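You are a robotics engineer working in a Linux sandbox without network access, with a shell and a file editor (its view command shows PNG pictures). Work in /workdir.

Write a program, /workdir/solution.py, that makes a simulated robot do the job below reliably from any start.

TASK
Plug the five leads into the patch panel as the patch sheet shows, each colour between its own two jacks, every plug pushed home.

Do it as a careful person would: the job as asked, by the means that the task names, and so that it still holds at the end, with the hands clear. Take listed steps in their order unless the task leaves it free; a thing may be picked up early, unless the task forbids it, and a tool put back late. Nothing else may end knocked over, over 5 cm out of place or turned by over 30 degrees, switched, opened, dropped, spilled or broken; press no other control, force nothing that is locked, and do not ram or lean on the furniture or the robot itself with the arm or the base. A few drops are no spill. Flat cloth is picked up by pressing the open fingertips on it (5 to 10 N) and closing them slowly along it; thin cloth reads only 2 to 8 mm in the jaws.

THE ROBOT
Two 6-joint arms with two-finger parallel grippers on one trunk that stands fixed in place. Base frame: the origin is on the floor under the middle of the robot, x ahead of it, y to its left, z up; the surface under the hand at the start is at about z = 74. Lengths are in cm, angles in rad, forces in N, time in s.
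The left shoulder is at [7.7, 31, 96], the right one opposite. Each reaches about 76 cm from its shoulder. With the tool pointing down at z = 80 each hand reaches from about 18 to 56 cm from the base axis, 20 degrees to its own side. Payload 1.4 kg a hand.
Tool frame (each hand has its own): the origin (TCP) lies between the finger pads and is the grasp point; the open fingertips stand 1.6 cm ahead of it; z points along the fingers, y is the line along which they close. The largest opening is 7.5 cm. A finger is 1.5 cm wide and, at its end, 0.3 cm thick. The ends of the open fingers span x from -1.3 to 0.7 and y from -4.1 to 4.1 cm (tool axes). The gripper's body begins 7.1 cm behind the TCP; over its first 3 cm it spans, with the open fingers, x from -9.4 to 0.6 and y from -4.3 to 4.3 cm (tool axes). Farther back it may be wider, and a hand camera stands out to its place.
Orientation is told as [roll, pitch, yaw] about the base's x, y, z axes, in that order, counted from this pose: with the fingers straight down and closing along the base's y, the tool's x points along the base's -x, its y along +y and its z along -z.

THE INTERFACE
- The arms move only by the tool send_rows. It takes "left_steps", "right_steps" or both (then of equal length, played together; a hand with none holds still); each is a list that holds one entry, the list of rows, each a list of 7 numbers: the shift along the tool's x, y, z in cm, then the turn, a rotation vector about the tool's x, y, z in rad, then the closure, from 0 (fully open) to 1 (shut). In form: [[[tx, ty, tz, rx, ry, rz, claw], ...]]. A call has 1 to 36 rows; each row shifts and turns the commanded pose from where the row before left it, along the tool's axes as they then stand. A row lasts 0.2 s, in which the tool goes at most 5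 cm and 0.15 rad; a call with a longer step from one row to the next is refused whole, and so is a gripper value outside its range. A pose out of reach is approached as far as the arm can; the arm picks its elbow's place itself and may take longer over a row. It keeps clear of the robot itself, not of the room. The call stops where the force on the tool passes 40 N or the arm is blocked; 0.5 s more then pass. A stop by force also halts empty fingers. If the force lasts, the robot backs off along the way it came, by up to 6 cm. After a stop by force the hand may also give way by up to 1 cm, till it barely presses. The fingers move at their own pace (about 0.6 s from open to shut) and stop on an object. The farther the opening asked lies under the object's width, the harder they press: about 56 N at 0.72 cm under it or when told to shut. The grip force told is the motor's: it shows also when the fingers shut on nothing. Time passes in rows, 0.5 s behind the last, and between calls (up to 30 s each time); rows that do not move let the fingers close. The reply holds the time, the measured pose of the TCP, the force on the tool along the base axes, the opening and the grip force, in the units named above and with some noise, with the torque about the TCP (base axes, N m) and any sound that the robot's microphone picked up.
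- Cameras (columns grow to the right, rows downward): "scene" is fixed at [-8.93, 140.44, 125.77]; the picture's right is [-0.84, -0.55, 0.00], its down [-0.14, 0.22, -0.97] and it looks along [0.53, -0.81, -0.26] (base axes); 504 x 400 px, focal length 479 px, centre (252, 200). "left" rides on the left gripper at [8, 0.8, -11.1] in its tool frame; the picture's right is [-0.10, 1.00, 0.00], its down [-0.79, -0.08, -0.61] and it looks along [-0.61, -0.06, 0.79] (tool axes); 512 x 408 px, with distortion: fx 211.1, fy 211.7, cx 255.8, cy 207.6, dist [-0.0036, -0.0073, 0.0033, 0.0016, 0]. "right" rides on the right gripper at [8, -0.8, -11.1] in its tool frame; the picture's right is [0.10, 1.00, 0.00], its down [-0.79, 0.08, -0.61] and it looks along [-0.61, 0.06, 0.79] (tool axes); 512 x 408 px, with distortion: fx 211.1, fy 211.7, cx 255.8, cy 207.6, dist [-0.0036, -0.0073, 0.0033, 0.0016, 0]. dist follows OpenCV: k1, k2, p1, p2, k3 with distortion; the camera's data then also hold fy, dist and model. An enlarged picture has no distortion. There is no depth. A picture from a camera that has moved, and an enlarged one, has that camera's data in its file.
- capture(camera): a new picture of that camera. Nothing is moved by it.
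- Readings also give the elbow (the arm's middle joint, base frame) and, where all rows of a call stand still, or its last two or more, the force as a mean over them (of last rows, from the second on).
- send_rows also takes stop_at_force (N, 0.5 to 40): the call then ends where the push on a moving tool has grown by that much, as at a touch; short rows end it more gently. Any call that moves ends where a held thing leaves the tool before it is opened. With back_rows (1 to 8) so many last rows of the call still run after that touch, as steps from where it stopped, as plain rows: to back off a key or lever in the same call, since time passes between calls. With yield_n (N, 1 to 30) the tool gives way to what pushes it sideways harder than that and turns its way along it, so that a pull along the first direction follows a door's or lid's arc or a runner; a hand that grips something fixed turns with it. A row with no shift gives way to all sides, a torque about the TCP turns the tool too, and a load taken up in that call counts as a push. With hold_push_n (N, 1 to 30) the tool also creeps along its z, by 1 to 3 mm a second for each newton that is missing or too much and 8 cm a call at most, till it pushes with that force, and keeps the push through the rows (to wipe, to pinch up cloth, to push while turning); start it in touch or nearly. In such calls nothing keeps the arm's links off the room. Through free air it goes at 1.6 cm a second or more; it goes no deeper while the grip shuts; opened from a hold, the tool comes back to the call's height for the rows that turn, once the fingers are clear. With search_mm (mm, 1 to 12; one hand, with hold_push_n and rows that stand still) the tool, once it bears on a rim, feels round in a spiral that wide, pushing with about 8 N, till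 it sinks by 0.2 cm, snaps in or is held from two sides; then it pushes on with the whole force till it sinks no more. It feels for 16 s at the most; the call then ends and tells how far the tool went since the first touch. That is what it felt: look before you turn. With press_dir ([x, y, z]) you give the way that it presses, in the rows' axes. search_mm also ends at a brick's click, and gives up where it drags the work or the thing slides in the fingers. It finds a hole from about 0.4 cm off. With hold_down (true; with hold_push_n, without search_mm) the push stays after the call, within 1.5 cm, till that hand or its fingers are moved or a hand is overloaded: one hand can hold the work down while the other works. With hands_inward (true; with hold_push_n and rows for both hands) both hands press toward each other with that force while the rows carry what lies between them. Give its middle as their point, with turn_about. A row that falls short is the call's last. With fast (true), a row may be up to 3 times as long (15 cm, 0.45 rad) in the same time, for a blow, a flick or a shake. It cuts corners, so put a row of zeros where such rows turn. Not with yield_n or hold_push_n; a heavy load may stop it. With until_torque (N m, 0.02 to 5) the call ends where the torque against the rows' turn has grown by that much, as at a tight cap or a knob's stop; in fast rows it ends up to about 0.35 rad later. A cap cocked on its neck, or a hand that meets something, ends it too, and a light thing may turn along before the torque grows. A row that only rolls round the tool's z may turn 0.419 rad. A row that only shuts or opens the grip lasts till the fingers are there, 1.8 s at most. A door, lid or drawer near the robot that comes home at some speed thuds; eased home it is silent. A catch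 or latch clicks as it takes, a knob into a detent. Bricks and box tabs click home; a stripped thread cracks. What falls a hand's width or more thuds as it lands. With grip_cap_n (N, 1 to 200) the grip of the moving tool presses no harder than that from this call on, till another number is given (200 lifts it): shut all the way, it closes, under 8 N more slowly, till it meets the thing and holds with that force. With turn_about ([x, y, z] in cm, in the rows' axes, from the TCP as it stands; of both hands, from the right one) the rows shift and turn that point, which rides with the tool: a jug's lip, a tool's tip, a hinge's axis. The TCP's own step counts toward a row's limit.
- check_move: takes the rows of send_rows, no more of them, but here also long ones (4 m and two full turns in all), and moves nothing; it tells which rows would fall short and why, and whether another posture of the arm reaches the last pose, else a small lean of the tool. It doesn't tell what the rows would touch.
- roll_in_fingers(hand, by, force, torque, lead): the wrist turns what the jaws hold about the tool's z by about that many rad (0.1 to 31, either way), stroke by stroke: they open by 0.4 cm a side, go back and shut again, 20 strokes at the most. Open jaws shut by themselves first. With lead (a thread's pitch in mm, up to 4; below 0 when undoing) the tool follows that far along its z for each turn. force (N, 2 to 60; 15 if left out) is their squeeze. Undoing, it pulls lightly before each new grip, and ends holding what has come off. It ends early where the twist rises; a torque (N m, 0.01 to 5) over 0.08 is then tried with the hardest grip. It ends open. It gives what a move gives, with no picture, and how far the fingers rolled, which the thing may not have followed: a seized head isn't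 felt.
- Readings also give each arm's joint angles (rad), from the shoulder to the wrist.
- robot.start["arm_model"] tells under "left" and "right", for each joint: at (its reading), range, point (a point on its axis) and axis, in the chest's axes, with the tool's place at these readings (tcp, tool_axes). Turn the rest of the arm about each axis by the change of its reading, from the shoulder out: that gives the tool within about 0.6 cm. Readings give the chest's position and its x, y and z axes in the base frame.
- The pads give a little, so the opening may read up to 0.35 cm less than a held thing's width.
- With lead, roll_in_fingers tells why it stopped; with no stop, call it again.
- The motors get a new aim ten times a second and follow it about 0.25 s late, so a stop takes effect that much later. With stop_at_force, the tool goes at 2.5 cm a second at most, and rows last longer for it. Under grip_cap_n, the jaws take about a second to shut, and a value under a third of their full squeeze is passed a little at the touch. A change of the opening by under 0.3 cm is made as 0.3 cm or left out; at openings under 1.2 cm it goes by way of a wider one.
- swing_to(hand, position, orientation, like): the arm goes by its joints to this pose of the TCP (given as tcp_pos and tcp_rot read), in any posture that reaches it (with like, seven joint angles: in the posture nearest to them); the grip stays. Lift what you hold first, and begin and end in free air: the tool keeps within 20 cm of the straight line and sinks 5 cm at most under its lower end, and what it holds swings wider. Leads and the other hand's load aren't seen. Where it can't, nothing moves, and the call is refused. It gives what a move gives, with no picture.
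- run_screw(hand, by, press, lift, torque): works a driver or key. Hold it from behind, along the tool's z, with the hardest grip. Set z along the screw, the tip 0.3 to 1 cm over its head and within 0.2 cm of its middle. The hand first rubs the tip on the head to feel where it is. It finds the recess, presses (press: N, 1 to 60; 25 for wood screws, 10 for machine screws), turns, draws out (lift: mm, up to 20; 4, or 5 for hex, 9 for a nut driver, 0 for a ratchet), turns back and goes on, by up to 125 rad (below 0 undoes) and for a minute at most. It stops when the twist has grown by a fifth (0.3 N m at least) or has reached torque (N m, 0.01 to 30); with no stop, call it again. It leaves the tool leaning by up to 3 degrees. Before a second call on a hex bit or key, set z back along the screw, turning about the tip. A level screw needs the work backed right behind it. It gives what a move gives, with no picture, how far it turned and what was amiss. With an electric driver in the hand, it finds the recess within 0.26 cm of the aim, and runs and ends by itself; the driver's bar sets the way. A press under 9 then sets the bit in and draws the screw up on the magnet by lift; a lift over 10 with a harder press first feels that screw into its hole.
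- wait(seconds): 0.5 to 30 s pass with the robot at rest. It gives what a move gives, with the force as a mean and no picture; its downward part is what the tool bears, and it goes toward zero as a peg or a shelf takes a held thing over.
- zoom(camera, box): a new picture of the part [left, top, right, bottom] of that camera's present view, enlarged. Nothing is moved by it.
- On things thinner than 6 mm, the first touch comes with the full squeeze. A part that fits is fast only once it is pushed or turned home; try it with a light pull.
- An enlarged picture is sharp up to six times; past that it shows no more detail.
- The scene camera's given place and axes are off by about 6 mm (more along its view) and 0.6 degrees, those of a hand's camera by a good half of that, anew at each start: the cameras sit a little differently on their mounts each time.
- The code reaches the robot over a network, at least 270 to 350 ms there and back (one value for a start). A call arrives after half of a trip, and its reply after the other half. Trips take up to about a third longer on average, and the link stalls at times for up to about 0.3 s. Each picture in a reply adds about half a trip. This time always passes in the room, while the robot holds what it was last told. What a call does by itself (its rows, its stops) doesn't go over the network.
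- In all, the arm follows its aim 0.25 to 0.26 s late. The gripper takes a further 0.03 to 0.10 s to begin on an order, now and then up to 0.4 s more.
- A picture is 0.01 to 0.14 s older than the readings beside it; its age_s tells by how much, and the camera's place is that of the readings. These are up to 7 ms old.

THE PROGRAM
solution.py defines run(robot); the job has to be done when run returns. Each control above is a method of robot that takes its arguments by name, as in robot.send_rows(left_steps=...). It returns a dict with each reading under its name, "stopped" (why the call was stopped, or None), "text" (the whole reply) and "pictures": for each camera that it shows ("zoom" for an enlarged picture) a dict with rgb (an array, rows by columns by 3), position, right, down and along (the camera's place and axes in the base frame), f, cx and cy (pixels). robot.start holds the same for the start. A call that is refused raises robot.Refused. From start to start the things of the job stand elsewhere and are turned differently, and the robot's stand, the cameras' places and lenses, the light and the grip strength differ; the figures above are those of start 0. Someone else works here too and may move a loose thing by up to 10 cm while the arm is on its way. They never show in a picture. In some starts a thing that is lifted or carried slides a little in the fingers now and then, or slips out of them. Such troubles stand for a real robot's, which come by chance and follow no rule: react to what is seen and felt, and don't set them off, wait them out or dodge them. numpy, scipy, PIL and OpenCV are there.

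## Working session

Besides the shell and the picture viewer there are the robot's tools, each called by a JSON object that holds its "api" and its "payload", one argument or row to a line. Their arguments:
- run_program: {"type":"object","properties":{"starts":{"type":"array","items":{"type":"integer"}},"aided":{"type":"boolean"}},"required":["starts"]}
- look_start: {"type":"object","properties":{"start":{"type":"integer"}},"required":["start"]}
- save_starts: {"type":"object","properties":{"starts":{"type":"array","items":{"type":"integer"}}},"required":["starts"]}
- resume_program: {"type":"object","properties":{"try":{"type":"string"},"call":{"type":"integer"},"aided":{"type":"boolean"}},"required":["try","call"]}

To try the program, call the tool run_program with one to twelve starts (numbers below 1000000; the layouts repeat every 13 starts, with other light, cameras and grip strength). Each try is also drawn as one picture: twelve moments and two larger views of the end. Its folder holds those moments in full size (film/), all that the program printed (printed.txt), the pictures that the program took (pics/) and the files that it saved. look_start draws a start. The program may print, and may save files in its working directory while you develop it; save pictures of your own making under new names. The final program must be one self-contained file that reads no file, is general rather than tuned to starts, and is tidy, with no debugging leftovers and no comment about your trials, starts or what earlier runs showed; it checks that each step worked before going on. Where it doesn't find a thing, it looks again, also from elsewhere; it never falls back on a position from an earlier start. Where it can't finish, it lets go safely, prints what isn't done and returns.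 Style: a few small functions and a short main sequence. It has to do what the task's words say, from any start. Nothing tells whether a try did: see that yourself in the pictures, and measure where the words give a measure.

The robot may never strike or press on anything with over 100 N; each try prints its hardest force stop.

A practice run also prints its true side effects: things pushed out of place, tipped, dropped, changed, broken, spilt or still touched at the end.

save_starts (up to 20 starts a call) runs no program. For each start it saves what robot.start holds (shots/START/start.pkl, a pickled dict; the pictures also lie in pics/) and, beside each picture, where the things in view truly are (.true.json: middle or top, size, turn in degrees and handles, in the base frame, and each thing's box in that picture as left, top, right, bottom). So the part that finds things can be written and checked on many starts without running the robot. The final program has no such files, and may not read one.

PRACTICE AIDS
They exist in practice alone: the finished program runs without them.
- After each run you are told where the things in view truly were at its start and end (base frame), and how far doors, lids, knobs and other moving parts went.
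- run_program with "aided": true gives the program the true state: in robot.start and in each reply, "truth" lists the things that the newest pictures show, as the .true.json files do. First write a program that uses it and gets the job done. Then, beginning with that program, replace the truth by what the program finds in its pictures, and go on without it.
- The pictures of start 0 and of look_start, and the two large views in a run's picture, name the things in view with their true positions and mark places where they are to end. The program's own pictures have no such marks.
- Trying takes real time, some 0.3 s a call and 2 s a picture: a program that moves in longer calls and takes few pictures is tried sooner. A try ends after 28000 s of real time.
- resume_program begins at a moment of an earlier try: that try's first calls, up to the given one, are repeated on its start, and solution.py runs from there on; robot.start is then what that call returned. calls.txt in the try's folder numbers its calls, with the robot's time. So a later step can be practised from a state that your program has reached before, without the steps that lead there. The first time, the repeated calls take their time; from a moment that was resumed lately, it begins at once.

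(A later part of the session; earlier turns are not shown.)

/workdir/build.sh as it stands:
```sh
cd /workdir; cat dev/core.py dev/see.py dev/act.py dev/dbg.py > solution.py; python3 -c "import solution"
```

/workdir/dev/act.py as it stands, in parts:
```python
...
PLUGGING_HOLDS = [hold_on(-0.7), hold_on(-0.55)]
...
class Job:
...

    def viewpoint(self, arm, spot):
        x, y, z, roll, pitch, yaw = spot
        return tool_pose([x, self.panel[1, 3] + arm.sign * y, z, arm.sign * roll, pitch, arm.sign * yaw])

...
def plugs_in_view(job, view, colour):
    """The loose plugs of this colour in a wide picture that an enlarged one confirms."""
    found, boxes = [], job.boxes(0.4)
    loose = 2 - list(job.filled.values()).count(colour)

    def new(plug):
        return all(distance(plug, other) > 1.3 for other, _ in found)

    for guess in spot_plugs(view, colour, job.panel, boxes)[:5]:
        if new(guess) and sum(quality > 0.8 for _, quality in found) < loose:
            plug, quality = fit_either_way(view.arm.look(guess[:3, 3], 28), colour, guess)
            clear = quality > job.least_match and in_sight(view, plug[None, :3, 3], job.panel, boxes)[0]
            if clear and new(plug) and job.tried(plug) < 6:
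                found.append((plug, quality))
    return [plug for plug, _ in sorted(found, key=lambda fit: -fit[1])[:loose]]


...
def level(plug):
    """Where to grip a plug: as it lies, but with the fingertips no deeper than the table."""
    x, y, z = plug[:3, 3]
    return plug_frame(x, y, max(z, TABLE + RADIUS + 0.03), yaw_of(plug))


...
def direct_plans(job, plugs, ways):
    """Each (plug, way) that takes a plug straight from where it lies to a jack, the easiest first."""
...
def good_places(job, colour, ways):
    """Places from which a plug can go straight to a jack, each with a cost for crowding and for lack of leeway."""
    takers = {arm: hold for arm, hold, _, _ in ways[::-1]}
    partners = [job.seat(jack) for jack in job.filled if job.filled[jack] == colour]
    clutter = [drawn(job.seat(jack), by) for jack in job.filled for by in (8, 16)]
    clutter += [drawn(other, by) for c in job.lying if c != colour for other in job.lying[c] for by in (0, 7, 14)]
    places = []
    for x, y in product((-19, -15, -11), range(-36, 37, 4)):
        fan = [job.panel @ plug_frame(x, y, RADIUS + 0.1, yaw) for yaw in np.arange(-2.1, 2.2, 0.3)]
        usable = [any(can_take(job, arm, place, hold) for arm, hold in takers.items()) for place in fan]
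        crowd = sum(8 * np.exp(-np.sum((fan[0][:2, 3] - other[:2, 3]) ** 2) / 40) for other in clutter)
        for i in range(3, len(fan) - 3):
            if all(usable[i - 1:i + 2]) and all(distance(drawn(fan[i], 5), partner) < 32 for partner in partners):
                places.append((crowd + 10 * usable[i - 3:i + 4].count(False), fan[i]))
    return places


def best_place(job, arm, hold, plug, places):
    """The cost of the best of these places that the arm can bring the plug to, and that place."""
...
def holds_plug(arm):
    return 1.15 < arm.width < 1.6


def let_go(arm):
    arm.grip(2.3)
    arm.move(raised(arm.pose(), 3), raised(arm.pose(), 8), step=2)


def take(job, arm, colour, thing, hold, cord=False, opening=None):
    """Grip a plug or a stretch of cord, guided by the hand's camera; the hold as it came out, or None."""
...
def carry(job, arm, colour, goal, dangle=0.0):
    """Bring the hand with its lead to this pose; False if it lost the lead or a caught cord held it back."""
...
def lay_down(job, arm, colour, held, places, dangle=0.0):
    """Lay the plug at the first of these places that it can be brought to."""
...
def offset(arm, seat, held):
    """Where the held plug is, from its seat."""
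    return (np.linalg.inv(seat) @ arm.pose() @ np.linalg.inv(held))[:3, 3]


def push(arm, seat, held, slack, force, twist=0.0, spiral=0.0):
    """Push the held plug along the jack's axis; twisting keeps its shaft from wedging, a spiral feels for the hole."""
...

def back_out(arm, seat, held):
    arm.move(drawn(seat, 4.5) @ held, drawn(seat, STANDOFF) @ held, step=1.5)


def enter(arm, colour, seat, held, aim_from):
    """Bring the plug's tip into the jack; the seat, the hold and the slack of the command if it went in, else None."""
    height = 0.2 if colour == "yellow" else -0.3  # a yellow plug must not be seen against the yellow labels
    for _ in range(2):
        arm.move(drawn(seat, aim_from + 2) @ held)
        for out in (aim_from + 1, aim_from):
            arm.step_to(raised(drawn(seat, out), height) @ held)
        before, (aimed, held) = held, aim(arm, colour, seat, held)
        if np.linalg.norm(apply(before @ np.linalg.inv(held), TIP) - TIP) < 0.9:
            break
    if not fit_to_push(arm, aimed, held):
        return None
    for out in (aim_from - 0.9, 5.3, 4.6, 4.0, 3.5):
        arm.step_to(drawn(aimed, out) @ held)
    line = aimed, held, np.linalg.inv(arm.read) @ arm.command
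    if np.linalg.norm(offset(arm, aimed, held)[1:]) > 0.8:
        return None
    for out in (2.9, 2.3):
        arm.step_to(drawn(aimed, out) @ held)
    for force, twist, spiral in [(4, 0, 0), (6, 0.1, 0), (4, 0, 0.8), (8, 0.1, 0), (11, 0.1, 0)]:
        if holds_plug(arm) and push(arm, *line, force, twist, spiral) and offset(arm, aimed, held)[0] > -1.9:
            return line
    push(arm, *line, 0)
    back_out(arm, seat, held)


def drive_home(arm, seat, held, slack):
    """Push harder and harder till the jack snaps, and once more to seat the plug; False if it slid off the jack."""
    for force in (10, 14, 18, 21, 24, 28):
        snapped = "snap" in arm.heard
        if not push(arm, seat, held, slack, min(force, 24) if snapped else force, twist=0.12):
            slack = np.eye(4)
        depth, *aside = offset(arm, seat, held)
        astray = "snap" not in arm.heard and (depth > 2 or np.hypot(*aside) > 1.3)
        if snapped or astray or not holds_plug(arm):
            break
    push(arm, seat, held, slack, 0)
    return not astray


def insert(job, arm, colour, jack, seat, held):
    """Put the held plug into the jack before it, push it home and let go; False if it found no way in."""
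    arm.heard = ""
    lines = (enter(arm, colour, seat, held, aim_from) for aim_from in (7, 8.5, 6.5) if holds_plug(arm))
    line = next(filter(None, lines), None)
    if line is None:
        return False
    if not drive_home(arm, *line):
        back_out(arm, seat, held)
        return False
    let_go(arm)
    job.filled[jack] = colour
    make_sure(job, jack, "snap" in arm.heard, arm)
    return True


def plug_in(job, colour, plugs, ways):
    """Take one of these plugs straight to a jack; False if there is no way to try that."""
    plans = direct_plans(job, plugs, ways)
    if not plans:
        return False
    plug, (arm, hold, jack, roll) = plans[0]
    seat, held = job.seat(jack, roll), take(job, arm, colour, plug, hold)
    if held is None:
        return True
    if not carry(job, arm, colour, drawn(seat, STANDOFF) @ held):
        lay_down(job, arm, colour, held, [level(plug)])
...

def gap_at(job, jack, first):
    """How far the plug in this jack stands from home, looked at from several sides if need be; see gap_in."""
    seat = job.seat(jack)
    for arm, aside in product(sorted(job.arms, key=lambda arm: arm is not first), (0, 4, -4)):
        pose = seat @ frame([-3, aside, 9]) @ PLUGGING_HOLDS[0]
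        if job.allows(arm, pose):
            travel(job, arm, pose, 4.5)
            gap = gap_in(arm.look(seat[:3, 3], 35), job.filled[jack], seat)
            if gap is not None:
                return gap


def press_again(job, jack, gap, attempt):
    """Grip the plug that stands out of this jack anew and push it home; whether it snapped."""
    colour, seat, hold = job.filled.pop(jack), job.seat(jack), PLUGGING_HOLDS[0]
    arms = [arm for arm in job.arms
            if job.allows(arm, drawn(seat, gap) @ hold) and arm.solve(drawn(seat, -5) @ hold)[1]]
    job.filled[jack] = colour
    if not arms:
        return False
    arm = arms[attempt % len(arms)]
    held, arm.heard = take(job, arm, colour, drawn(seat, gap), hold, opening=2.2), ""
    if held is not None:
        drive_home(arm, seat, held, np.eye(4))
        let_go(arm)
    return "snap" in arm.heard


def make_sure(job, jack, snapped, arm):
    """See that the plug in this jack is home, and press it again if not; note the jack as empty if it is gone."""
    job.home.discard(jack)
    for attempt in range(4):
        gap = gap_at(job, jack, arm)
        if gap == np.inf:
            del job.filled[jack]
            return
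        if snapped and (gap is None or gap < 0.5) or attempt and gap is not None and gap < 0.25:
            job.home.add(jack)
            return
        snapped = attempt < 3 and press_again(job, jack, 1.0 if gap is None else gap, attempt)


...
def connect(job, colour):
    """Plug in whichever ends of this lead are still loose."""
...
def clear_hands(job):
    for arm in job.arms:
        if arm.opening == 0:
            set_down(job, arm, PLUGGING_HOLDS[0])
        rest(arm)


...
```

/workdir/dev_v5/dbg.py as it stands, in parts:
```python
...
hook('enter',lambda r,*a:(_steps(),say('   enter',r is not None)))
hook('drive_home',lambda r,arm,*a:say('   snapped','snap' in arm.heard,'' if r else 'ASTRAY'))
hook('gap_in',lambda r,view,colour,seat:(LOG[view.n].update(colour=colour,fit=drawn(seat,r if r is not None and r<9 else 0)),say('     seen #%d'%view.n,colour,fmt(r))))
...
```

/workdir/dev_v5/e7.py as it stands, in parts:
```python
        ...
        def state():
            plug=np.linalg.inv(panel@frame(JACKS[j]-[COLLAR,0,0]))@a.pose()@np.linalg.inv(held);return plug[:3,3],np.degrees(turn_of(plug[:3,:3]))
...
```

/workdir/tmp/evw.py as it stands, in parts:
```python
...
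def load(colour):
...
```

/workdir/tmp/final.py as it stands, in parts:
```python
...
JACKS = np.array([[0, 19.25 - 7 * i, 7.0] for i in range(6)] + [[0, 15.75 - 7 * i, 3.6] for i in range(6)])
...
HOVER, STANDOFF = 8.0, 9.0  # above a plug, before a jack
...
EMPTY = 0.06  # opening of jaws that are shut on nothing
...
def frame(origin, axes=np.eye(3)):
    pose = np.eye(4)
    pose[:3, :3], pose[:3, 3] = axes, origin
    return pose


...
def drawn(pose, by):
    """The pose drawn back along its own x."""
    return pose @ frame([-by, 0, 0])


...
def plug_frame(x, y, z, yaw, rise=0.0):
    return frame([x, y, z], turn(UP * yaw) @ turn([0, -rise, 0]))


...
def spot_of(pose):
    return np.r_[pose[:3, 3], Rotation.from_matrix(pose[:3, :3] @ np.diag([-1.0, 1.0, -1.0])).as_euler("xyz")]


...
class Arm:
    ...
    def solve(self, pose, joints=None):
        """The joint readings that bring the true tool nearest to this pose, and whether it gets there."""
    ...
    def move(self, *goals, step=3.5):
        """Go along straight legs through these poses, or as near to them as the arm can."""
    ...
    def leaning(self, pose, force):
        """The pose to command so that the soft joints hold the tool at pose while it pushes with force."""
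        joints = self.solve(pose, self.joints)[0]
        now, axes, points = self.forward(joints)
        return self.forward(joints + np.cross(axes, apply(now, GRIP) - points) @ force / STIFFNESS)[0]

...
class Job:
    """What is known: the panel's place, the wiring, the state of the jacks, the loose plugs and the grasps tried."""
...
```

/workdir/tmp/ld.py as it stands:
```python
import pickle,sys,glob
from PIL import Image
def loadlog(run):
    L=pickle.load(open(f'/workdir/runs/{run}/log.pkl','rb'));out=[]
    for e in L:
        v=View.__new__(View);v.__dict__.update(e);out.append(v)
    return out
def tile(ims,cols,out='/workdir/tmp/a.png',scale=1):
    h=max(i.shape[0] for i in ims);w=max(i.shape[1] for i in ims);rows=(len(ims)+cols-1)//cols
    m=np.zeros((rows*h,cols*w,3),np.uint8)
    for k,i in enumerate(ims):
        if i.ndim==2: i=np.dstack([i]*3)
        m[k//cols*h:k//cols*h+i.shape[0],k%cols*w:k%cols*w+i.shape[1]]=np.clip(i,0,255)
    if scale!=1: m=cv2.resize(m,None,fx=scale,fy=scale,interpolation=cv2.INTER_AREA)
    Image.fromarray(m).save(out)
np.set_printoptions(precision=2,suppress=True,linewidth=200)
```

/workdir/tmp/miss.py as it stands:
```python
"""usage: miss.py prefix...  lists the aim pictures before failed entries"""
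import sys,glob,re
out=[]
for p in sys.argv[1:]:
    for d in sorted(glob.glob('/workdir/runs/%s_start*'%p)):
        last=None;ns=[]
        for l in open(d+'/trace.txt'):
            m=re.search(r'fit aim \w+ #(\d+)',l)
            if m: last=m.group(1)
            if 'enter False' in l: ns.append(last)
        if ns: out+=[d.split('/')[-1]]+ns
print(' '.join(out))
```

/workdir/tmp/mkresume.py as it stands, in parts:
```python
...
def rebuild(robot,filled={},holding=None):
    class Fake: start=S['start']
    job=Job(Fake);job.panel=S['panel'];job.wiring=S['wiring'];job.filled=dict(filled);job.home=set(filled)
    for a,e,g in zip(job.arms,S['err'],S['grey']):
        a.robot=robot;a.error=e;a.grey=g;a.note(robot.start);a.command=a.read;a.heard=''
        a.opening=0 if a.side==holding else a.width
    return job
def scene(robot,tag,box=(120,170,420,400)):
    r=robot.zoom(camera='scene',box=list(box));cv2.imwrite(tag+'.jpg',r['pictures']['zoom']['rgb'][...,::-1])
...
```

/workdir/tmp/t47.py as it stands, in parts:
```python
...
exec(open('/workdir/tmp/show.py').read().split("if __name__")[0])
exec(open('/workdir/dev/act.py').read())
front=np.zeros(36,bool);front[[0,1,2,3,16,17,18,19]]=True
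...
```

View /workdir/tmp/a.png

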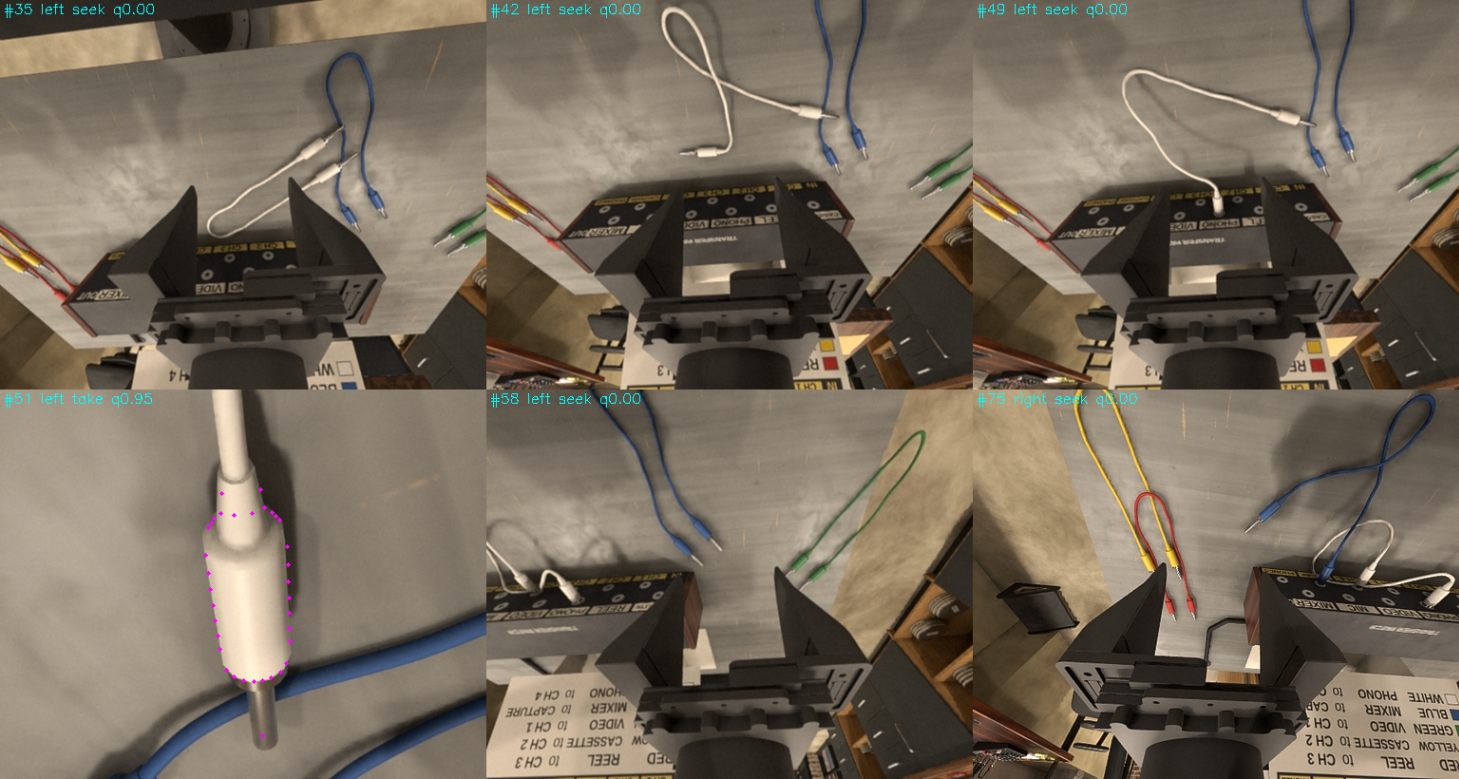

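```bash
cd /workdir && python3 - <<'EOF'
def sub(path, pairs):
    s=open(path).read()
    for a,b in pairs:
        assert s.count(a)==1,(path,a,s.count(a))
        s=s.replace(a,b)
    open(path,'w').write(s)
s=open('dev/act.py').read()
i=s.index('def drive_home(');j=s.index('def gap_at(')
s=s[:i]+'''def drive_home(arm, seat, held, slack):
    """Push harder and harder till the jack snaps, and once more to seat the plug; whether it snapped."""
    for force in (10, 14, 18, 21, 24, 28):
        snapped = "snap" in arm.heard
        if not push(arm, seat, held, slack, min(force, 24) if snapped else force, twist=0.12):
            slack = np.eye(4)
        depth, *aside = offset(arm, seat, held)
        astray = "snap" not in arm.heard and (depth > 2 or np.hypot(*aside) > 1.3)
        if snapped or astray or not holds_plug(arm):
            break
    push(arm, seat, held, slack, 0)
    return "snap" in arm.heard


def insert(job, arm, colour, jack, seat, held):
    """Push the held plug home in the jack before it and let go; False if it would not go and is still in hand."""
    arm.heard = ""
    lines = (enter(arm, colour, seat, held, aim_from) for aim_from in (7, 8.5, 6.5) if holds_plug(arm))
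    line = next(filter(None, lines), None)
    if line and not drive_home(arm, *line):
        back_out(arm, *line)
    if "snap" not in arm.heard and arm.width > EMPTY and offset(arm, seat, held)[0] < -4:
        return False
    let_go(arm)
    job.filled[jack] = colour
    make_sure(job, jack, "snap" in arm.heard, arm)
    return True


def put_aside(job, colour, plug, held, way):
    """Lay down a plug that would not go in, away from its partner so that their cord is drawn clear of the jack."""
    arm, hold, jack, _ = way
    side = sum(np.sign(JACKS[jack, 1] - partner[1, 3] + job.panel[1, 3]) for partner in job.seats_of(colour))
    _, place = best_place(job, arm, hold, job.seat(jack) @ frame([-17, 15 * side, 0]), good_places(job, colour, [way]))
    lay_down(job, arm, colour, held, [place, level(plug)])


def plug_in(job, colour, plugs, ways):
    """Take one of these plugs straight to a jack; False if there is no way to try that."""
    plans = direct_plans(job, plugs, ways)
    if not plans:
        return False
    plug, way = plans[0]
    arm, hold, jack, roll = way
    seat, held = job.seat(jack, roll), take(job, arm, colour, plug, hold)
    if held is None:
        return True
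    if not carry(job, arm, colour, drawn(seat, STANDOFF) @ held):
        lay_down(job, arm, colour, held, [level(plug)])
    elif not insert(job, arm, colour, jack, seat, held):
        put_aside(job, colour, plug, held, way)
    return True


'''+s[j:]
open('dev/act.py','w').write(s)
sub('dev/act.py',[
('''    side = sum(np.sign(JACKS[jack, 1] - partner[1, 3] + job.panel[1, 3]) for partner in job.seats_of(colour))
    _, place = best_place(job, arm, hold, job.seat(jack) @ frame([-17, 15 * side, 0]), good_places(job, colour, [way]))
''','''    seat = job.seat(jack)
    side = sum(np.sign(seat[1, 3] - partner[1, 3]) for partner in job.seats_of(colour))
    _, place = best_place(job, arm, hold, seat @ frame([-17, 15 * side, 0]), good_places(job, colour, [way]))
'''),
('''    def viewpoint(self, arm, spot):
''','''    def seats_of(self, colour):
        """The seats that plugs of this colour are in."""
        return [self.seat(jack) for jack in self.filled if self.filled[jack] == colour]

    def viewpoint(self, arm, spot):
'''),
('''    partners = [job.seat(jack) for jack in job.filled if job.filled[jack] == colour]
''','''    partners = job.seats_of(colour)
'''),
('''    loose = 2 - list(job.filled.values()).count(colour)
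''','''    loose = 2 - len(job.seats_of(colour))
'''),
('''def back_out(arm, seat, held):
''','''def back_out(arm, seat, held, slack):
    """Draw the plug back from the jack, twisting it while it sticks."""
    for force in (0, -5, -9, -13):
        push(arm, seat, held, slack, force, twist=0.12 * (force < 0))
        if offset(arm, seat, held)[0] < -2.2:
            break
'''),
('''    push(arm, *line, 0)
    back_out(arm, seat, held)
''','''    back_out(arm, *line)
'''),
('''    held, arm.heard = take(job, arm, colour, drawn(seat, gap), hold, opening=2.2), ""
    if held is not None:
        drive_home(arm, seat, held, np.eye(4))
        let_go(arm)
    return "snap" in arm.heard
''','''    held, arm.heard = take(job, arm, colour, drawn(seat, gap), hold, opening=2.2), ""
    if held is None:
        return False
    snapped = drive_home(arm, seat, held, np.eye(4))
    let_go(arm)
    return snapped
'''),
('gap is not None and gap < 0.25:','gap is not None and gap < 0.18:'),
])
sub('dev/dbg.py',[("""'snap' in arm.heard,'' if r else 'ASTRAY'))""","""r))""")])
EOF
cat dev/core.py dev/see.py dev/act.py > tmp/final.py && python3 tmp/lint.py tmp/final.py; awk 'length>120{print FNR": "$0}' tmp/final.py; cat dev/r6.py; awk '$0 ~ / 30[2-9]\./ || $0 ~ / 31[01]\./' runs/029_start40/calls.txt | cut -c1-120 | head; head -3 runs/029_start40/calls.txt | cut -c1-200
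```

```text
unused []
long outline 29
def _run(robot):
    job=rebuild(robot,{2:'white'},'right');arm=job.arms[1]
    held=frame([.13,0,.22])@hold_on(-.7);seat=job.seat(2)@frame([0,-.24,.03])
    for f in EXTRA: push(arm,seat,held,np.eye(4),f,twist=.12)
    push(arm,seat,held,np.eye(4),-1);let_go(arm)
    print(gap_at(job,2,arm),arm.heard)
EXTRA=[18]
167 302.6 s send_rows
168 304.3 s send_rows
169 306.0 s send_rows
170 307.2 s send_rows
171 308.5 s send_rows
172 309.8 s send_rows
173 310.1 s zoom
174 311.7 s send_rows
1 3.3 s send_rows
2 5.6 s send_rows
3 6.0 s zoom
```

```bash
cd /workdir && cat > dev/r7.py <<'EOF'
def _run(robot):
    job=rebuild(robot,{2:'white'},'left');arm=job.arms[0]
    hold=PLUGGING_HOLDS[0];held=frame([.06,0,.09])@hold;seat=job.seat(9)
    job.lying={'blue':[plug_frame(39.5,31.6,74.7,.6),plug_frame(42.2,27.6,74.7,.6)]}
    scene(robot,'s0')
    if not insert(job,arm,'white',9,seat,held):
        scene(robot,'s1')
        put_aside(job,'white',plug_frame(34.7,21.4,74.7,1.2),held,(arm,hold,9,0))
        scene(robot,'s2')
        connect(job,'white')
    scene(robot,'s3')
    clear_hands(job)
EOF
python3 tmp/mkresume.py 029_start40 dev/r7.py
```

```text
(no output)
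```

{"api": "resume_program", "payload": {
  "try": "runs/029_start40",
  "call": 169
}}

```text
start 40: the program ran to its end; ended at 490 s after 79 calls; force stops 0; side effects: none; picture: runs/030_start40/film.png
truly, at the start (base frame, cm): red patch lead middle [46.8, -37.1, 74.4]; red jack plug middle [60.1, -31.6, 74.7], turned -78.0 degrees; red jack plug middle [61.1, -36.3, 74.7], turned -78.0 degrees; yellow patch lead middle [35.9, -41.8, 74.3]; yellow jack plug middle [48.7, -35.1, 74.7], turned -72.0 degrees; yellow jack plug middle [50.2, -39.7, 74.7], turned -72.0 degrees; green patch lead middle [38.3, 57.9, 73.8]; green jack plug middle [51.3, 51.6, 74.7], turned -127.0 degrees; green jack plug middle [48.4, 47.7, 74.7], turned -127.0 degrees; blue patch lead middle [29.1, 25.4, 74.3]; blue jack plug middle [40.7, 32.0, 74.7], turned -55.0 degrees; blue jack plug middle [43.5, 28.0, 74.7], turned -55.0 degrees; white patch lead middle [39.6, 10.4, 74.3]; white jack plug middle [29.7, 20.9, 74.7], turned 34.0 degrees; white jack plug middle [33.7, 23.5, 74.7], turned 34.0 degrees
truly, at the end (base frame, cm): red patch lead middle [46.8, -37.1, 74.4]; red jack plug middle [60.1, -31.6, 74.7], turned -78.0 degrees; red jack plug middle [61.1, -36.3, 74.7], turned -78.0 degrees; yellow patch lead middle [35.9, -41.8, 74.3]; yellow jack plug middle [48.7, -35.1, 74.7], turned -72.0 degrees; yellow jack plug middle [50.2, -39.7, 74.7], turned -72.0 degrees; green patch lead middle [38.3, 57.9, 73.8]; green jack plug middle [51.3, 51.6, 74.7], turned -127.0 degrees; green jack plug middle [48.4, 47.7, 74.7], turned -127.0 degrees; blue patch lead middle [29.1, 25.4, 74.3]; blue jack plug middle [40.7, 32.0, 74.7], turned -55.0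 degrees; blue jack plug middle [43.5, 28.0, 74.7], turned -55.0 degrees; white patch lead middle [43.1, -0.7, 76.9]; white jack plug middle [47.1, 9.2, 81.2], turned -89.0 degrees; white jack plug middle [47.1, -1.3, 77.8], turned 89.0 degrees
home 2
```

```bash
cd /workdir && cut -c1-150 runs/030_start40/trace.txt | grep -v "steps\|fit " ; ls runs/030_start40; python3 - <<'EOF'
import cv2,glob,numpy as np
ims=[cv2.imread(f) for f in sorted(glob.glob('/workdir/runs/030_start40/s?.jpg'))]
cv2.imwrite('/workdir/tmp/a.png',np.hstack(ims))
EOF
```

```text
  311      ring #0 [0.   0.16 0.01] q0.53
  322      push (4, 0, 0) True [-1.56 -0.05  0.04] [-0.3 -0.1  0.3] [-2.3, -0.3, -1.1] 1.35 dev 2.7
  322    enter True
  328      push (10,) True [-0.6  -0.02  0.11] [ 0.9 -0.7  0.5] [-8.4, -1.8, 1.5] 1.35 dev 6.7
  334      push (14,) True [ 0.25 -0.01  0.17] [ 1.2 -0.6  0.6] [-12.0, -2.2, 1.9] 1.35 dev 9.6
  340      push (18,) True [0.44 0.04 0.23] [ 1.3 -0.5  0.4] [-17.5, -2.5, 2.4] 1.35 dev 12.5
  346      push (21,) True [0.51 0.06 0.29] [ 1.5 -0.7  0.8] [-19.3, -2.7, 3.3] 1.35 dev 14.4
  352      push (24,) True [0.6  0.08 0.31] [ 1.5 -0.8  1. ] [-21.8, -2.8, 2.7] 1.35 dev 16.4
  358      push (28,) True [0.7  0.11 0.35] [ 0.8 -1.2  1. ] [-25.9, -2.7, 1.1] 1.35 dev 19.0
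  361      push (0,) True [-0.15 -0.04  0.14] [ 0.   0.9 -0.4] [-2.4, 2.2, 1.1] 1.35 dev 0.4
  361    snapped False
  362      push (0,) True [-0.14 -0.04  0.14] [ 0.   0.9 -0.4] [-2.2, 1.6, 1.3] 1.35 dev 0.4
  368      push (-5,) True [-0.49 -0.23  0.01] [ 2.   1.  -1.1] [1.3, -1.1, 4.5] 1.35 dev 2.7
  375      push (-9,) True [-0.81 -0.19 -0.1 ] [ 2.3  1.1 -1.1] [4.7, 0.1, 4.5] 1.35 dev 5.3
  381      push (-13,) True [-1.24 -0.13 -0.16] [ 2.5  1.5 -1.4] [8.2, -1.3, 4.7] 1.35 dev 7.8
  383    ! left start {'left hand out of reach, approached as far as the arm can': "row 8 (row 8: the arm would meet the robot's body; short by 1.2 cm
  397    carry True T[ 31.72 -15.1   77.77   0.    -0.7   -0.61] 1.32 dev 0.8 1.0 1.0 0.9 0.8 0.6 0.7
  404    laid (<32.5 -15.7 74.8 y-35 r0>, <34.7 21.4 74.8 y69 r0>) (<31.9 -15.7 77.5 y-35 r-1>)
  404 > connect (, white)
  412     wide #1 right white 12 [ 27.99 -27.56  90.53]
  412      verify white #2 <31.6 -12.5 74.8 y-73 r-2> q0.80
  412   plans 1 of ways l0.70:9:0.00 r0.70:9:0.00 -> ('left', 9, 0.0)
  434    take left white <31.6 -12.5 74.8 y-73 r-2> pitch,yaw [-0.7  0. ] -> [0.01 0.   0.13] 1.38
  443    carry True T[35.61 -0.95 78.56 -0.   -0.7  -0.01] 1.38 dev 1.0 0.1 0.4 0.3 0.9
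  447      ring #5 [0.   0.18 0.01] q0.75
  458      push (4, 0, 0) True [-1.61 -0.09  0.18] [-0.8 -0.5  0.3] [-3.5, 0.5, -2.1] 1.38 dev 2.5
  458    enter True
  464      push (10,) True [ 0.08 -0.08  0.15] [-0.5 -2.   0.7] [-4.5, -3.3, -2.0] 1.38 dev 5.8
  471    ! left push {'heard': 'snap'} [45.72 -0.82 78.63  0.01 -0.78  0.  ]
  471      push (14,) True [ 1.23 -0.02  0.14] [ 0.3 -2.   0.7] [-10.5, -3.0, -1.7] 1.38 dev 8.8
  477      push (18,) True [1.32 0.03 0.21] [ 0.1 -2.5  0.8] [-12.5, -3.6, -1.0] 1.38 dev 11.4
  479      push (0,) True [ 0.79 -0.15 -0.  ] [-1.1 -1.5  0.1] [2.8, -1.1, 0.2] 1.38 dev 0.8
  479    snapped True
  484      seen #6 white -0.02
  484    gap 9 -0.02
  484 < connect None
calls.txt
film
film.png
log.pkl
pics
printed.txt
s0.jpg
s1.jpg
s2.jpg
s3.jpg
solution.py
state.pkl
trace.txt
```

View /workdir/tmp/a.png

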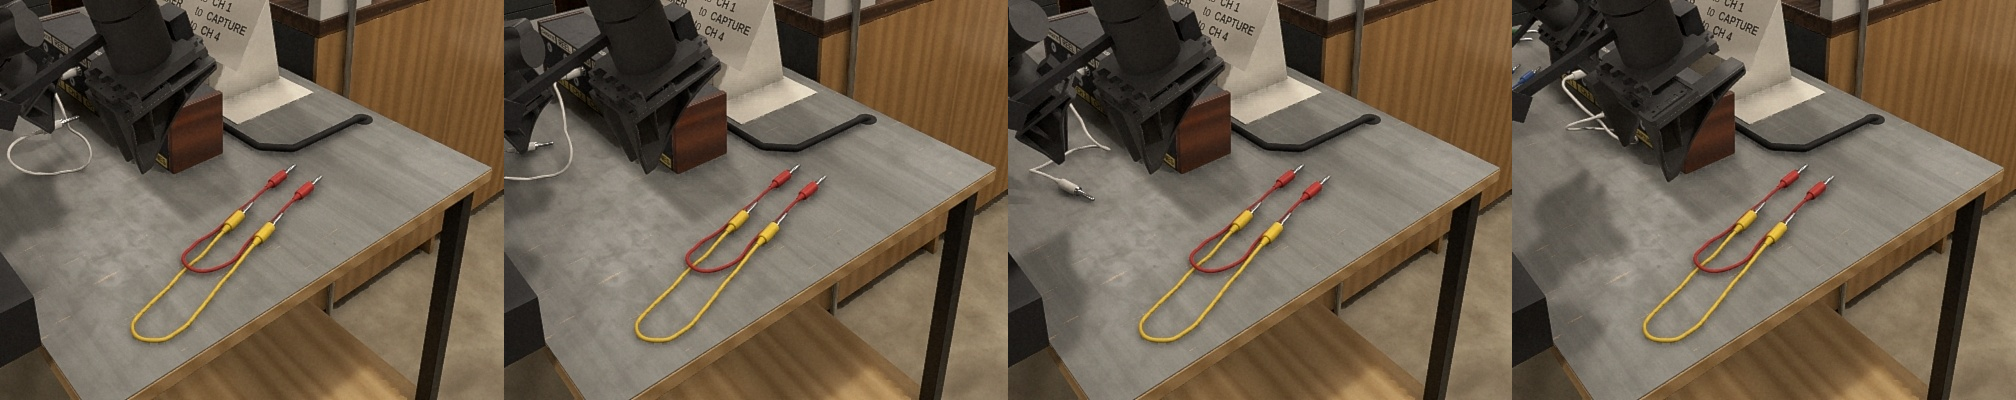

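```bash
cd /workdir && cat > tmp/t50.py <<'EOF'
import pickle
exec(open('/workdir/tmp/final.py').read())
np.set_printoptions(precision=2,suppress=True)
S=pickle.load(open('/workdir/runs/029_start40/state.pkl','rb'))
class R: start=S['start']
job=Job(R);job.panel=S['panel']
for a,e in zip(job.arms,S['err']): a.error=e
for a,j in [(0,9),(0,6),(0,10),(0,0),(1,7),(1,9),(1,10)]:
    arm=job.arms[a];p=job.seat(j)@PLUGGING_HOLDS[0];arm.joints=arm.solve(p)[0]
    b=spot_of(arm.leaning(p,np.zeros(3)))
    print(arm.side,j,[spot_of(arm.leaning(p,f*np.array([1.,0,0])))-b for f in(-12,-20)])
EOF
python3 tmp/t50.py;  python3 tmp/show.py -c4 -s0.8 030_start40 0 1 5 6
```

```text
left 9 [array([-7.24,  1.53, -3.52,  0.11,  0.26, -0.15]), array([-12.16,   3.1 ,  -4.87,   0.16,   0.45,  -0.21])]
left 6 [array([-9.06,  1.55, -4.15,  0.07,  0.34, -0.07]), array([-15.4 ,   2.85,  -5.25,   0.11,   0.57,  -0.1 ])]
left 10 [array([-7.2 ,  0.87, -3.29,  0.1 ,  0.25, -0.16]), array([-12.07,   2.06,  -4.66,   0.15,   0.42,  -0.23])]
left 0 [array([-8.92,  1.  , -4.19,  0.05,  0.34, -0.05]), array([-15.2 ,   1.85,  -5.32,   0.08,   0.57,  -0.07])]
right 7 [array([-7.22, -0.07, -3.32, -0.11,  0.22,  0.19]), array([-12.12,  -0.78,  -4.9 ,  -0.15,   0.37,   0.28])]
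right 9 [array([-6.91, -1.37, -3.9 , -0.12,  0.25,  0.17]), array([-11.68,  -2.87,  -5.58,  -0.17,   0.43,   0.24])]
right 10 [array([-7.26, -1.74, -4.19, -0.12,  0.28,  0.15]), array([-12.35,  -3.42,  -5.88,  -0.16,   0.47,   0.21])]
```

View /workdir/tmp/a.png

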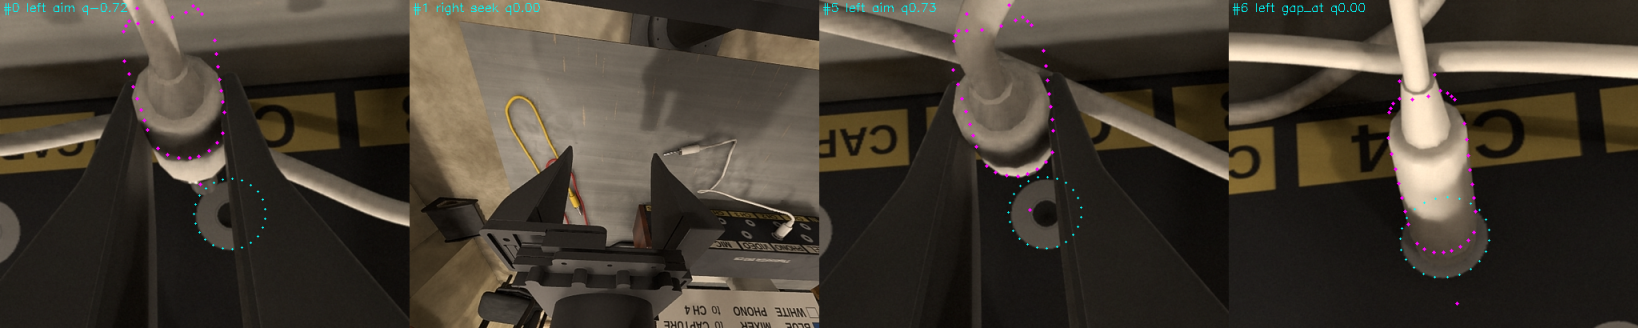

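```bash
cd /workdir && python3 - <<'EOF'
s=open('dev/act.py').read()
i=s.index('def back_out(');j=s.index('def enter(')
s=s[:i]+'''def back_out(arm, seat, held, slack):
    """Draw the plug back from the jack, with a twist and a growing pull while it sticks."""
    for pull in (3, 6, 9):
        if offset(arm, seat, held)[0] > -2.2:
            push(arm, drawn(seat, pull), held, slack, -pull, twist=0.12)
    push(arm, seat, held, slack, 0)
    arm.move(drawn(seat, STANDOFF) @ held, step=1.5)


'''+s[j:]
open('dev/act.py','w').write(s)
EOF
python3 tmp/mkresume.py 029_start40 dev/r7.py
```

```text
(no output)
```

{"api": "resume_program", "payload": {
  "try": "runs/029_start40",
  "call": 169
}}

```text
start 40: the program ran to its end; ended at 486 s after 79 calls; force stops 0; side effects: none; picture: runs/031_start40/film.png
truly, at the start (base frame, cm): red patch lead middle [46.8, -37.1, 74.4]; red jack plug middle [60.1, -31.6, 74.7], turned -78.0 degrees; red jack plug middle [61.1, -36.3, 74.7], turned -78.0 degrees; yellow patch lead middle [35.9, -41.8, 74.3]; yellow jack plug middle [48.7, -35.1, 74.7], turned -72.0 degrees; yellow jack plug middle [50.2, -39.7, 74.7], turned -72.0 degrees; green patch lead middle [38.3, 57.9, 73.8]; green jack plug middle [51.3, 51.6, 74.7], turned -127.0 degrees; green jack plug middle [48.4, 47.7, 74.7], turned -127.0 degrees; blue patch lead middle [29.1, 25.4, 74.3]; blue jack plug middle [40.7, 32.0, 74.7], turned -55.0 degrees; blue jack plug middle [43.5, 28.0, 74.7], turned -55.0 degrees; white patch lead middle [39.6, 10.4, 74.3]; white jack plug middle [29.7, 20.9, 74.7], turned 34.0 degrees; white jack plug middle [33.7, 23.5, 74.7], turned 34.0 degrees
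truly, at the end (base frame, cm): red patch lead middle [46.8, -37.1, 74.4]; red jack plug middle [60.1, -31.6, 74.7], turned -78.0 degrees; red jack plug middle [61.1, -36.3, 74.7], turned -78.0 degrees; yellow patch lead middle [35.9, -41.8, 74.3]; yellow jack plug middle [48.7, -35.1, 74.7], turned -72.0 degrees; yellow jack plug middle [50.2, -39.7, 74.7], turned -72.0 degrees; green patch lead middle [38.3, 57.9, 73.8]; green jack plug middle [51.3, 51.6, 74.7], turned -127.0 degrees; green jack plug middle [48.4, 47.7, 74.7], turned -127.0 degrees; blue patch lead middle [29.1, 25.4, 74.3]; blue jack plug middle [40.7, 32.0, 74.7], turned -55.0 degrees; blue jack plug middle [43.5, 28.0, 74.7], turned -55.0 degrees; white patch lead middle [43.3, -0.9, 76.7]; white jack plug middle [47.1, 9.2, 81.2], turned -89.0 degrees; white jack plug middle [47.1, -1.3, 77.8], turned -90.0 degrees
home 2
```

```bash
cd /workdir && cut -c1-150 runs/031_start40/trace.txt | grep -v "steps\|fit " | sed -n 8,60p; sh build.sh
```

```text
  352      push (24,) True [0.59 0.1  0.3 ] [ 1.5 -1.2  0.9] [-22.0, -2.5, 3.2] 1.35 dev 16.4
  358      push (28,) True [0.72 0.09 0.36] [ 0.7 -1.5  1.1] [-25.3, -2.7, 3.2] 1.35 dev 19.0
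  361      push (0,) True [-0.15 -0.04  0.13] [-0.   0.7 -0.3] [-1.3, 1.1, 1.2] 1.35 dev 0.4
  361    snapped False
  367      push (-3,) True [ 1.99 -0.36  0.09] [-0.4 -2.7  0.5] [8.0, 0.1, -1.7] 1.35 dev 3.6
  373      push (-6,) True [-3.16  0.63 -2.38] [ 3.5  7.2 -2.9] [1.7, -0.6, -0.7] 1.35 dev 0.6
  375      push (0,) True [-8.87  0.21 -0.77] [ 0.5  1.3 -0.3] [2.3, -1.3, -0.5] 1.35 dev 1.1
  390    carry True T[ 31.72 -15.1   77.77   0.    -0.7   -0.61] 1.35 dev 0.8 0.2 0.5 0.5 0.6 1.1 0.1
  396    laid (<32.5 -15.7 74.8 y-35 r0>, <34.7 21.4 74.8 y69 r0>) (<32.6 -15.7 76.8 y-35 r-0>)
  396 > connect (, white)
  405     wide #1 right white 12 [ 27.9  -27.92  90.35]
  405      verify white #2 <30.8 -15.3 74.8 y-105 r1> q0.95
  405   plans 1 of ways l0.70:9:0.00 r0.70:9:0.00 -> ('left', 9, 0.0)
  427    take left white <30.8 -15.3 74.8 y-105 r1> pitch,yaw [-0.7  0. ] -> [0.04 0.   0.24] 1.35
  439    carry True T[35.64 -0.95 78.67 -0.   -0.7  -0.01] 1.35 dev 1.1 0.4 0.5 0.8 0.4 1.0
  443      ring #5 [0.   0.16 0.01] q0.79
  454      push (4, 0, 0) True [-1.52 -0.06  0.1 ] [-0.3 -0.5  0.1] [-3.8, 0.5, -2.4] 1.35 dev 2.6
  454    enter True
  460      push (10,) True [-0.22 -0.03  0.09] [ 0.2 -1.8  0.3] [-5.9, -3.1, 0.2] 1.35 dev 6.4
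  466    ! left push {'heard': 'snap'} [45.54 -0.84 78.76  0.03 -0.71 -0.02]
  466      push (14,) True [0.9  0.04 0.17] [ 1.4 -1.7  0.2] [-11.5, -2.6, 0.6] 1.35 dev 9.3
  472      push (18,) True [0.99 0.07 0.19] [ 1.  -2.2  0.4] [-14.6, -2.4, 0.4] 1.35 dev 12.0
  474      push (0,) True [ 0.49 -0.03  0.01] [-0.2 -1.3 -0.2] [0.0, -1.3, 0.0] 1.35 dev 0.5
  474    snapped True
  480      seen #6 white -0.02
  480    gap 9 -0.02
  480 < connect None
```

```bash
cd /workdir && sed -n 149,172p runs/029_start40/trace.txt | cut -c1-170;  python3 tmp/miss.py 029; python3 tmp/show.py -c4 -s0.8 $(python3 tmp/miss.py 029) 029_start44 57 58 029_start40 67 68
```

```text
  512      verify blue #66 <36.6 21.3 74.7 y80 r-0> q0.99
  512   plans 3 of ways l0.70:5:0.00 r0.70:5:0.00 l0.55:5:-0.15 r0.55:5:0.00 -> ('right', 5, 0.0)
  522      fit take blue #67 <36.9 22.0 74.7 y80 r0> q0.99 d [ 0.75 -0.21 -0.  ] [ 0.   -0.01  0.  ]
  526      fit take blue #68 <36.9 22.2 74.7 y79 r3> q0.99 d [ 0.19  0.04 -0.  ] [-0.   -0.04 -0.01]
  534      steps -0.23,-0.33,-0.21 | 0.08,0.15,0.08 | -0.05,-0.07,-0.07 | 0.14,0.22,0.29 | 0.12,0.31,0.20 | -0.10,0.17,0.37
  534    take right blue <36.6 21.3 74.7 y80 r-0> pitch,yaw [-0.7  0. ] -> [0.22 0.   0.44] 1.35
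  549    carry True T[ 35.73 -11.45  82.27  -0.    -0.7   -0.01] 1.35 dev 1.7 0.2 0.5 0.5 0.5 0.6 0.8 0.7 0.9
  552      ring #69 [ 0.   -0.22 -0.08] q0.86
  552      fit aim blue #69 <38.7 -11.3 80.4 y-1 r-1> q0.01 d [-0.08 -0.   -0.19] [ 0.    0.02 -0.  ]
  552      fit aim blue #69 <38.6 -11.3 80.5 y-1 r-12> q0.94 d [-0.08 -0.   -0.11] [ 0.    0.21 -0.01]
  552      fit aim blue #69 <38.4 -11.3 80.4 y-1 r10> q-0.35 d [-0.33  0.01 -0.2 ] [ 0.    0.03 -0.  ]
  557      ring #70 [0.   0.36 0.45] q0.58
  557      fit aim blue #70 <38.6 -11.2 80.9 y-0 r-2> q0.93 d [-0.02  0.03 -0.08] [-0.    0.05  0.  ]
  557      fit aim blue #70 <38.3 -11.3 80.9 y-1 r-3> q0.94 d [-0.24  0.   -0.04] [ 0.    0.06 -0.  ]
  557      fit aim blue #70 <38.5 -11.2 80.9 y-1 r-2> q0.94 d [-0.06  0.01 -0.06] [ 0.    0.24 -0.  ]
  568      push (4, 0, 0) True [-2.29 -0.04  0.03] [-0.2  0.2 -0. ] [-9.3, -1.1, 2.2] 1.35 dev 2.6
  574      push (6, 0.1, 0) True [-2.28 -0.04 -0.49] [0.4 0.8 0.7] [-7.1, -0.4, -1.1] 1.35 dev 4.2
  580      push (4, 0, 0.8) True [-2.33  0.01 -0.73] [-1.1  1.1 -0.1] [-4.9, -2.2, -0.7] 1.35 dev 3.4
  587      push (8, 0.1, 0) True [-2.26 -0.21 -0.5 ] [0.7 0.9 0.5] [-7.7, -1.5, -0.4] 1.35 dev 5.3
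  593      push (11, 0.1, 0) True [-2.17 -0.26 -0.43] [0.5 0.9 0.4] [-11.1, -1.1, -2.2] 1.35 dev 6.9
  594      push (0,) True [-2.43 -0.1  -0.66] [0.2 1.6 0.9] [-2.2, -1.6, 0.0] 1.35 dev 1.1
  597      steps -0.37,-0.49,-0.29 | 0.17,0.14,-0.06 | -0.24,-0.12,0.17 | -0.01,0.17,0.33 | -0.08,0.12,-0.02 | -0.14,-0.10,-0.22 | 0.24,0.13,0.31 | 0.00,-0.02,-0.01 | -0.
  597    enter False
  601      ring #71 [ 0.   -0.24 -0.07] q0.96
029_start40 40 70 72 74
```

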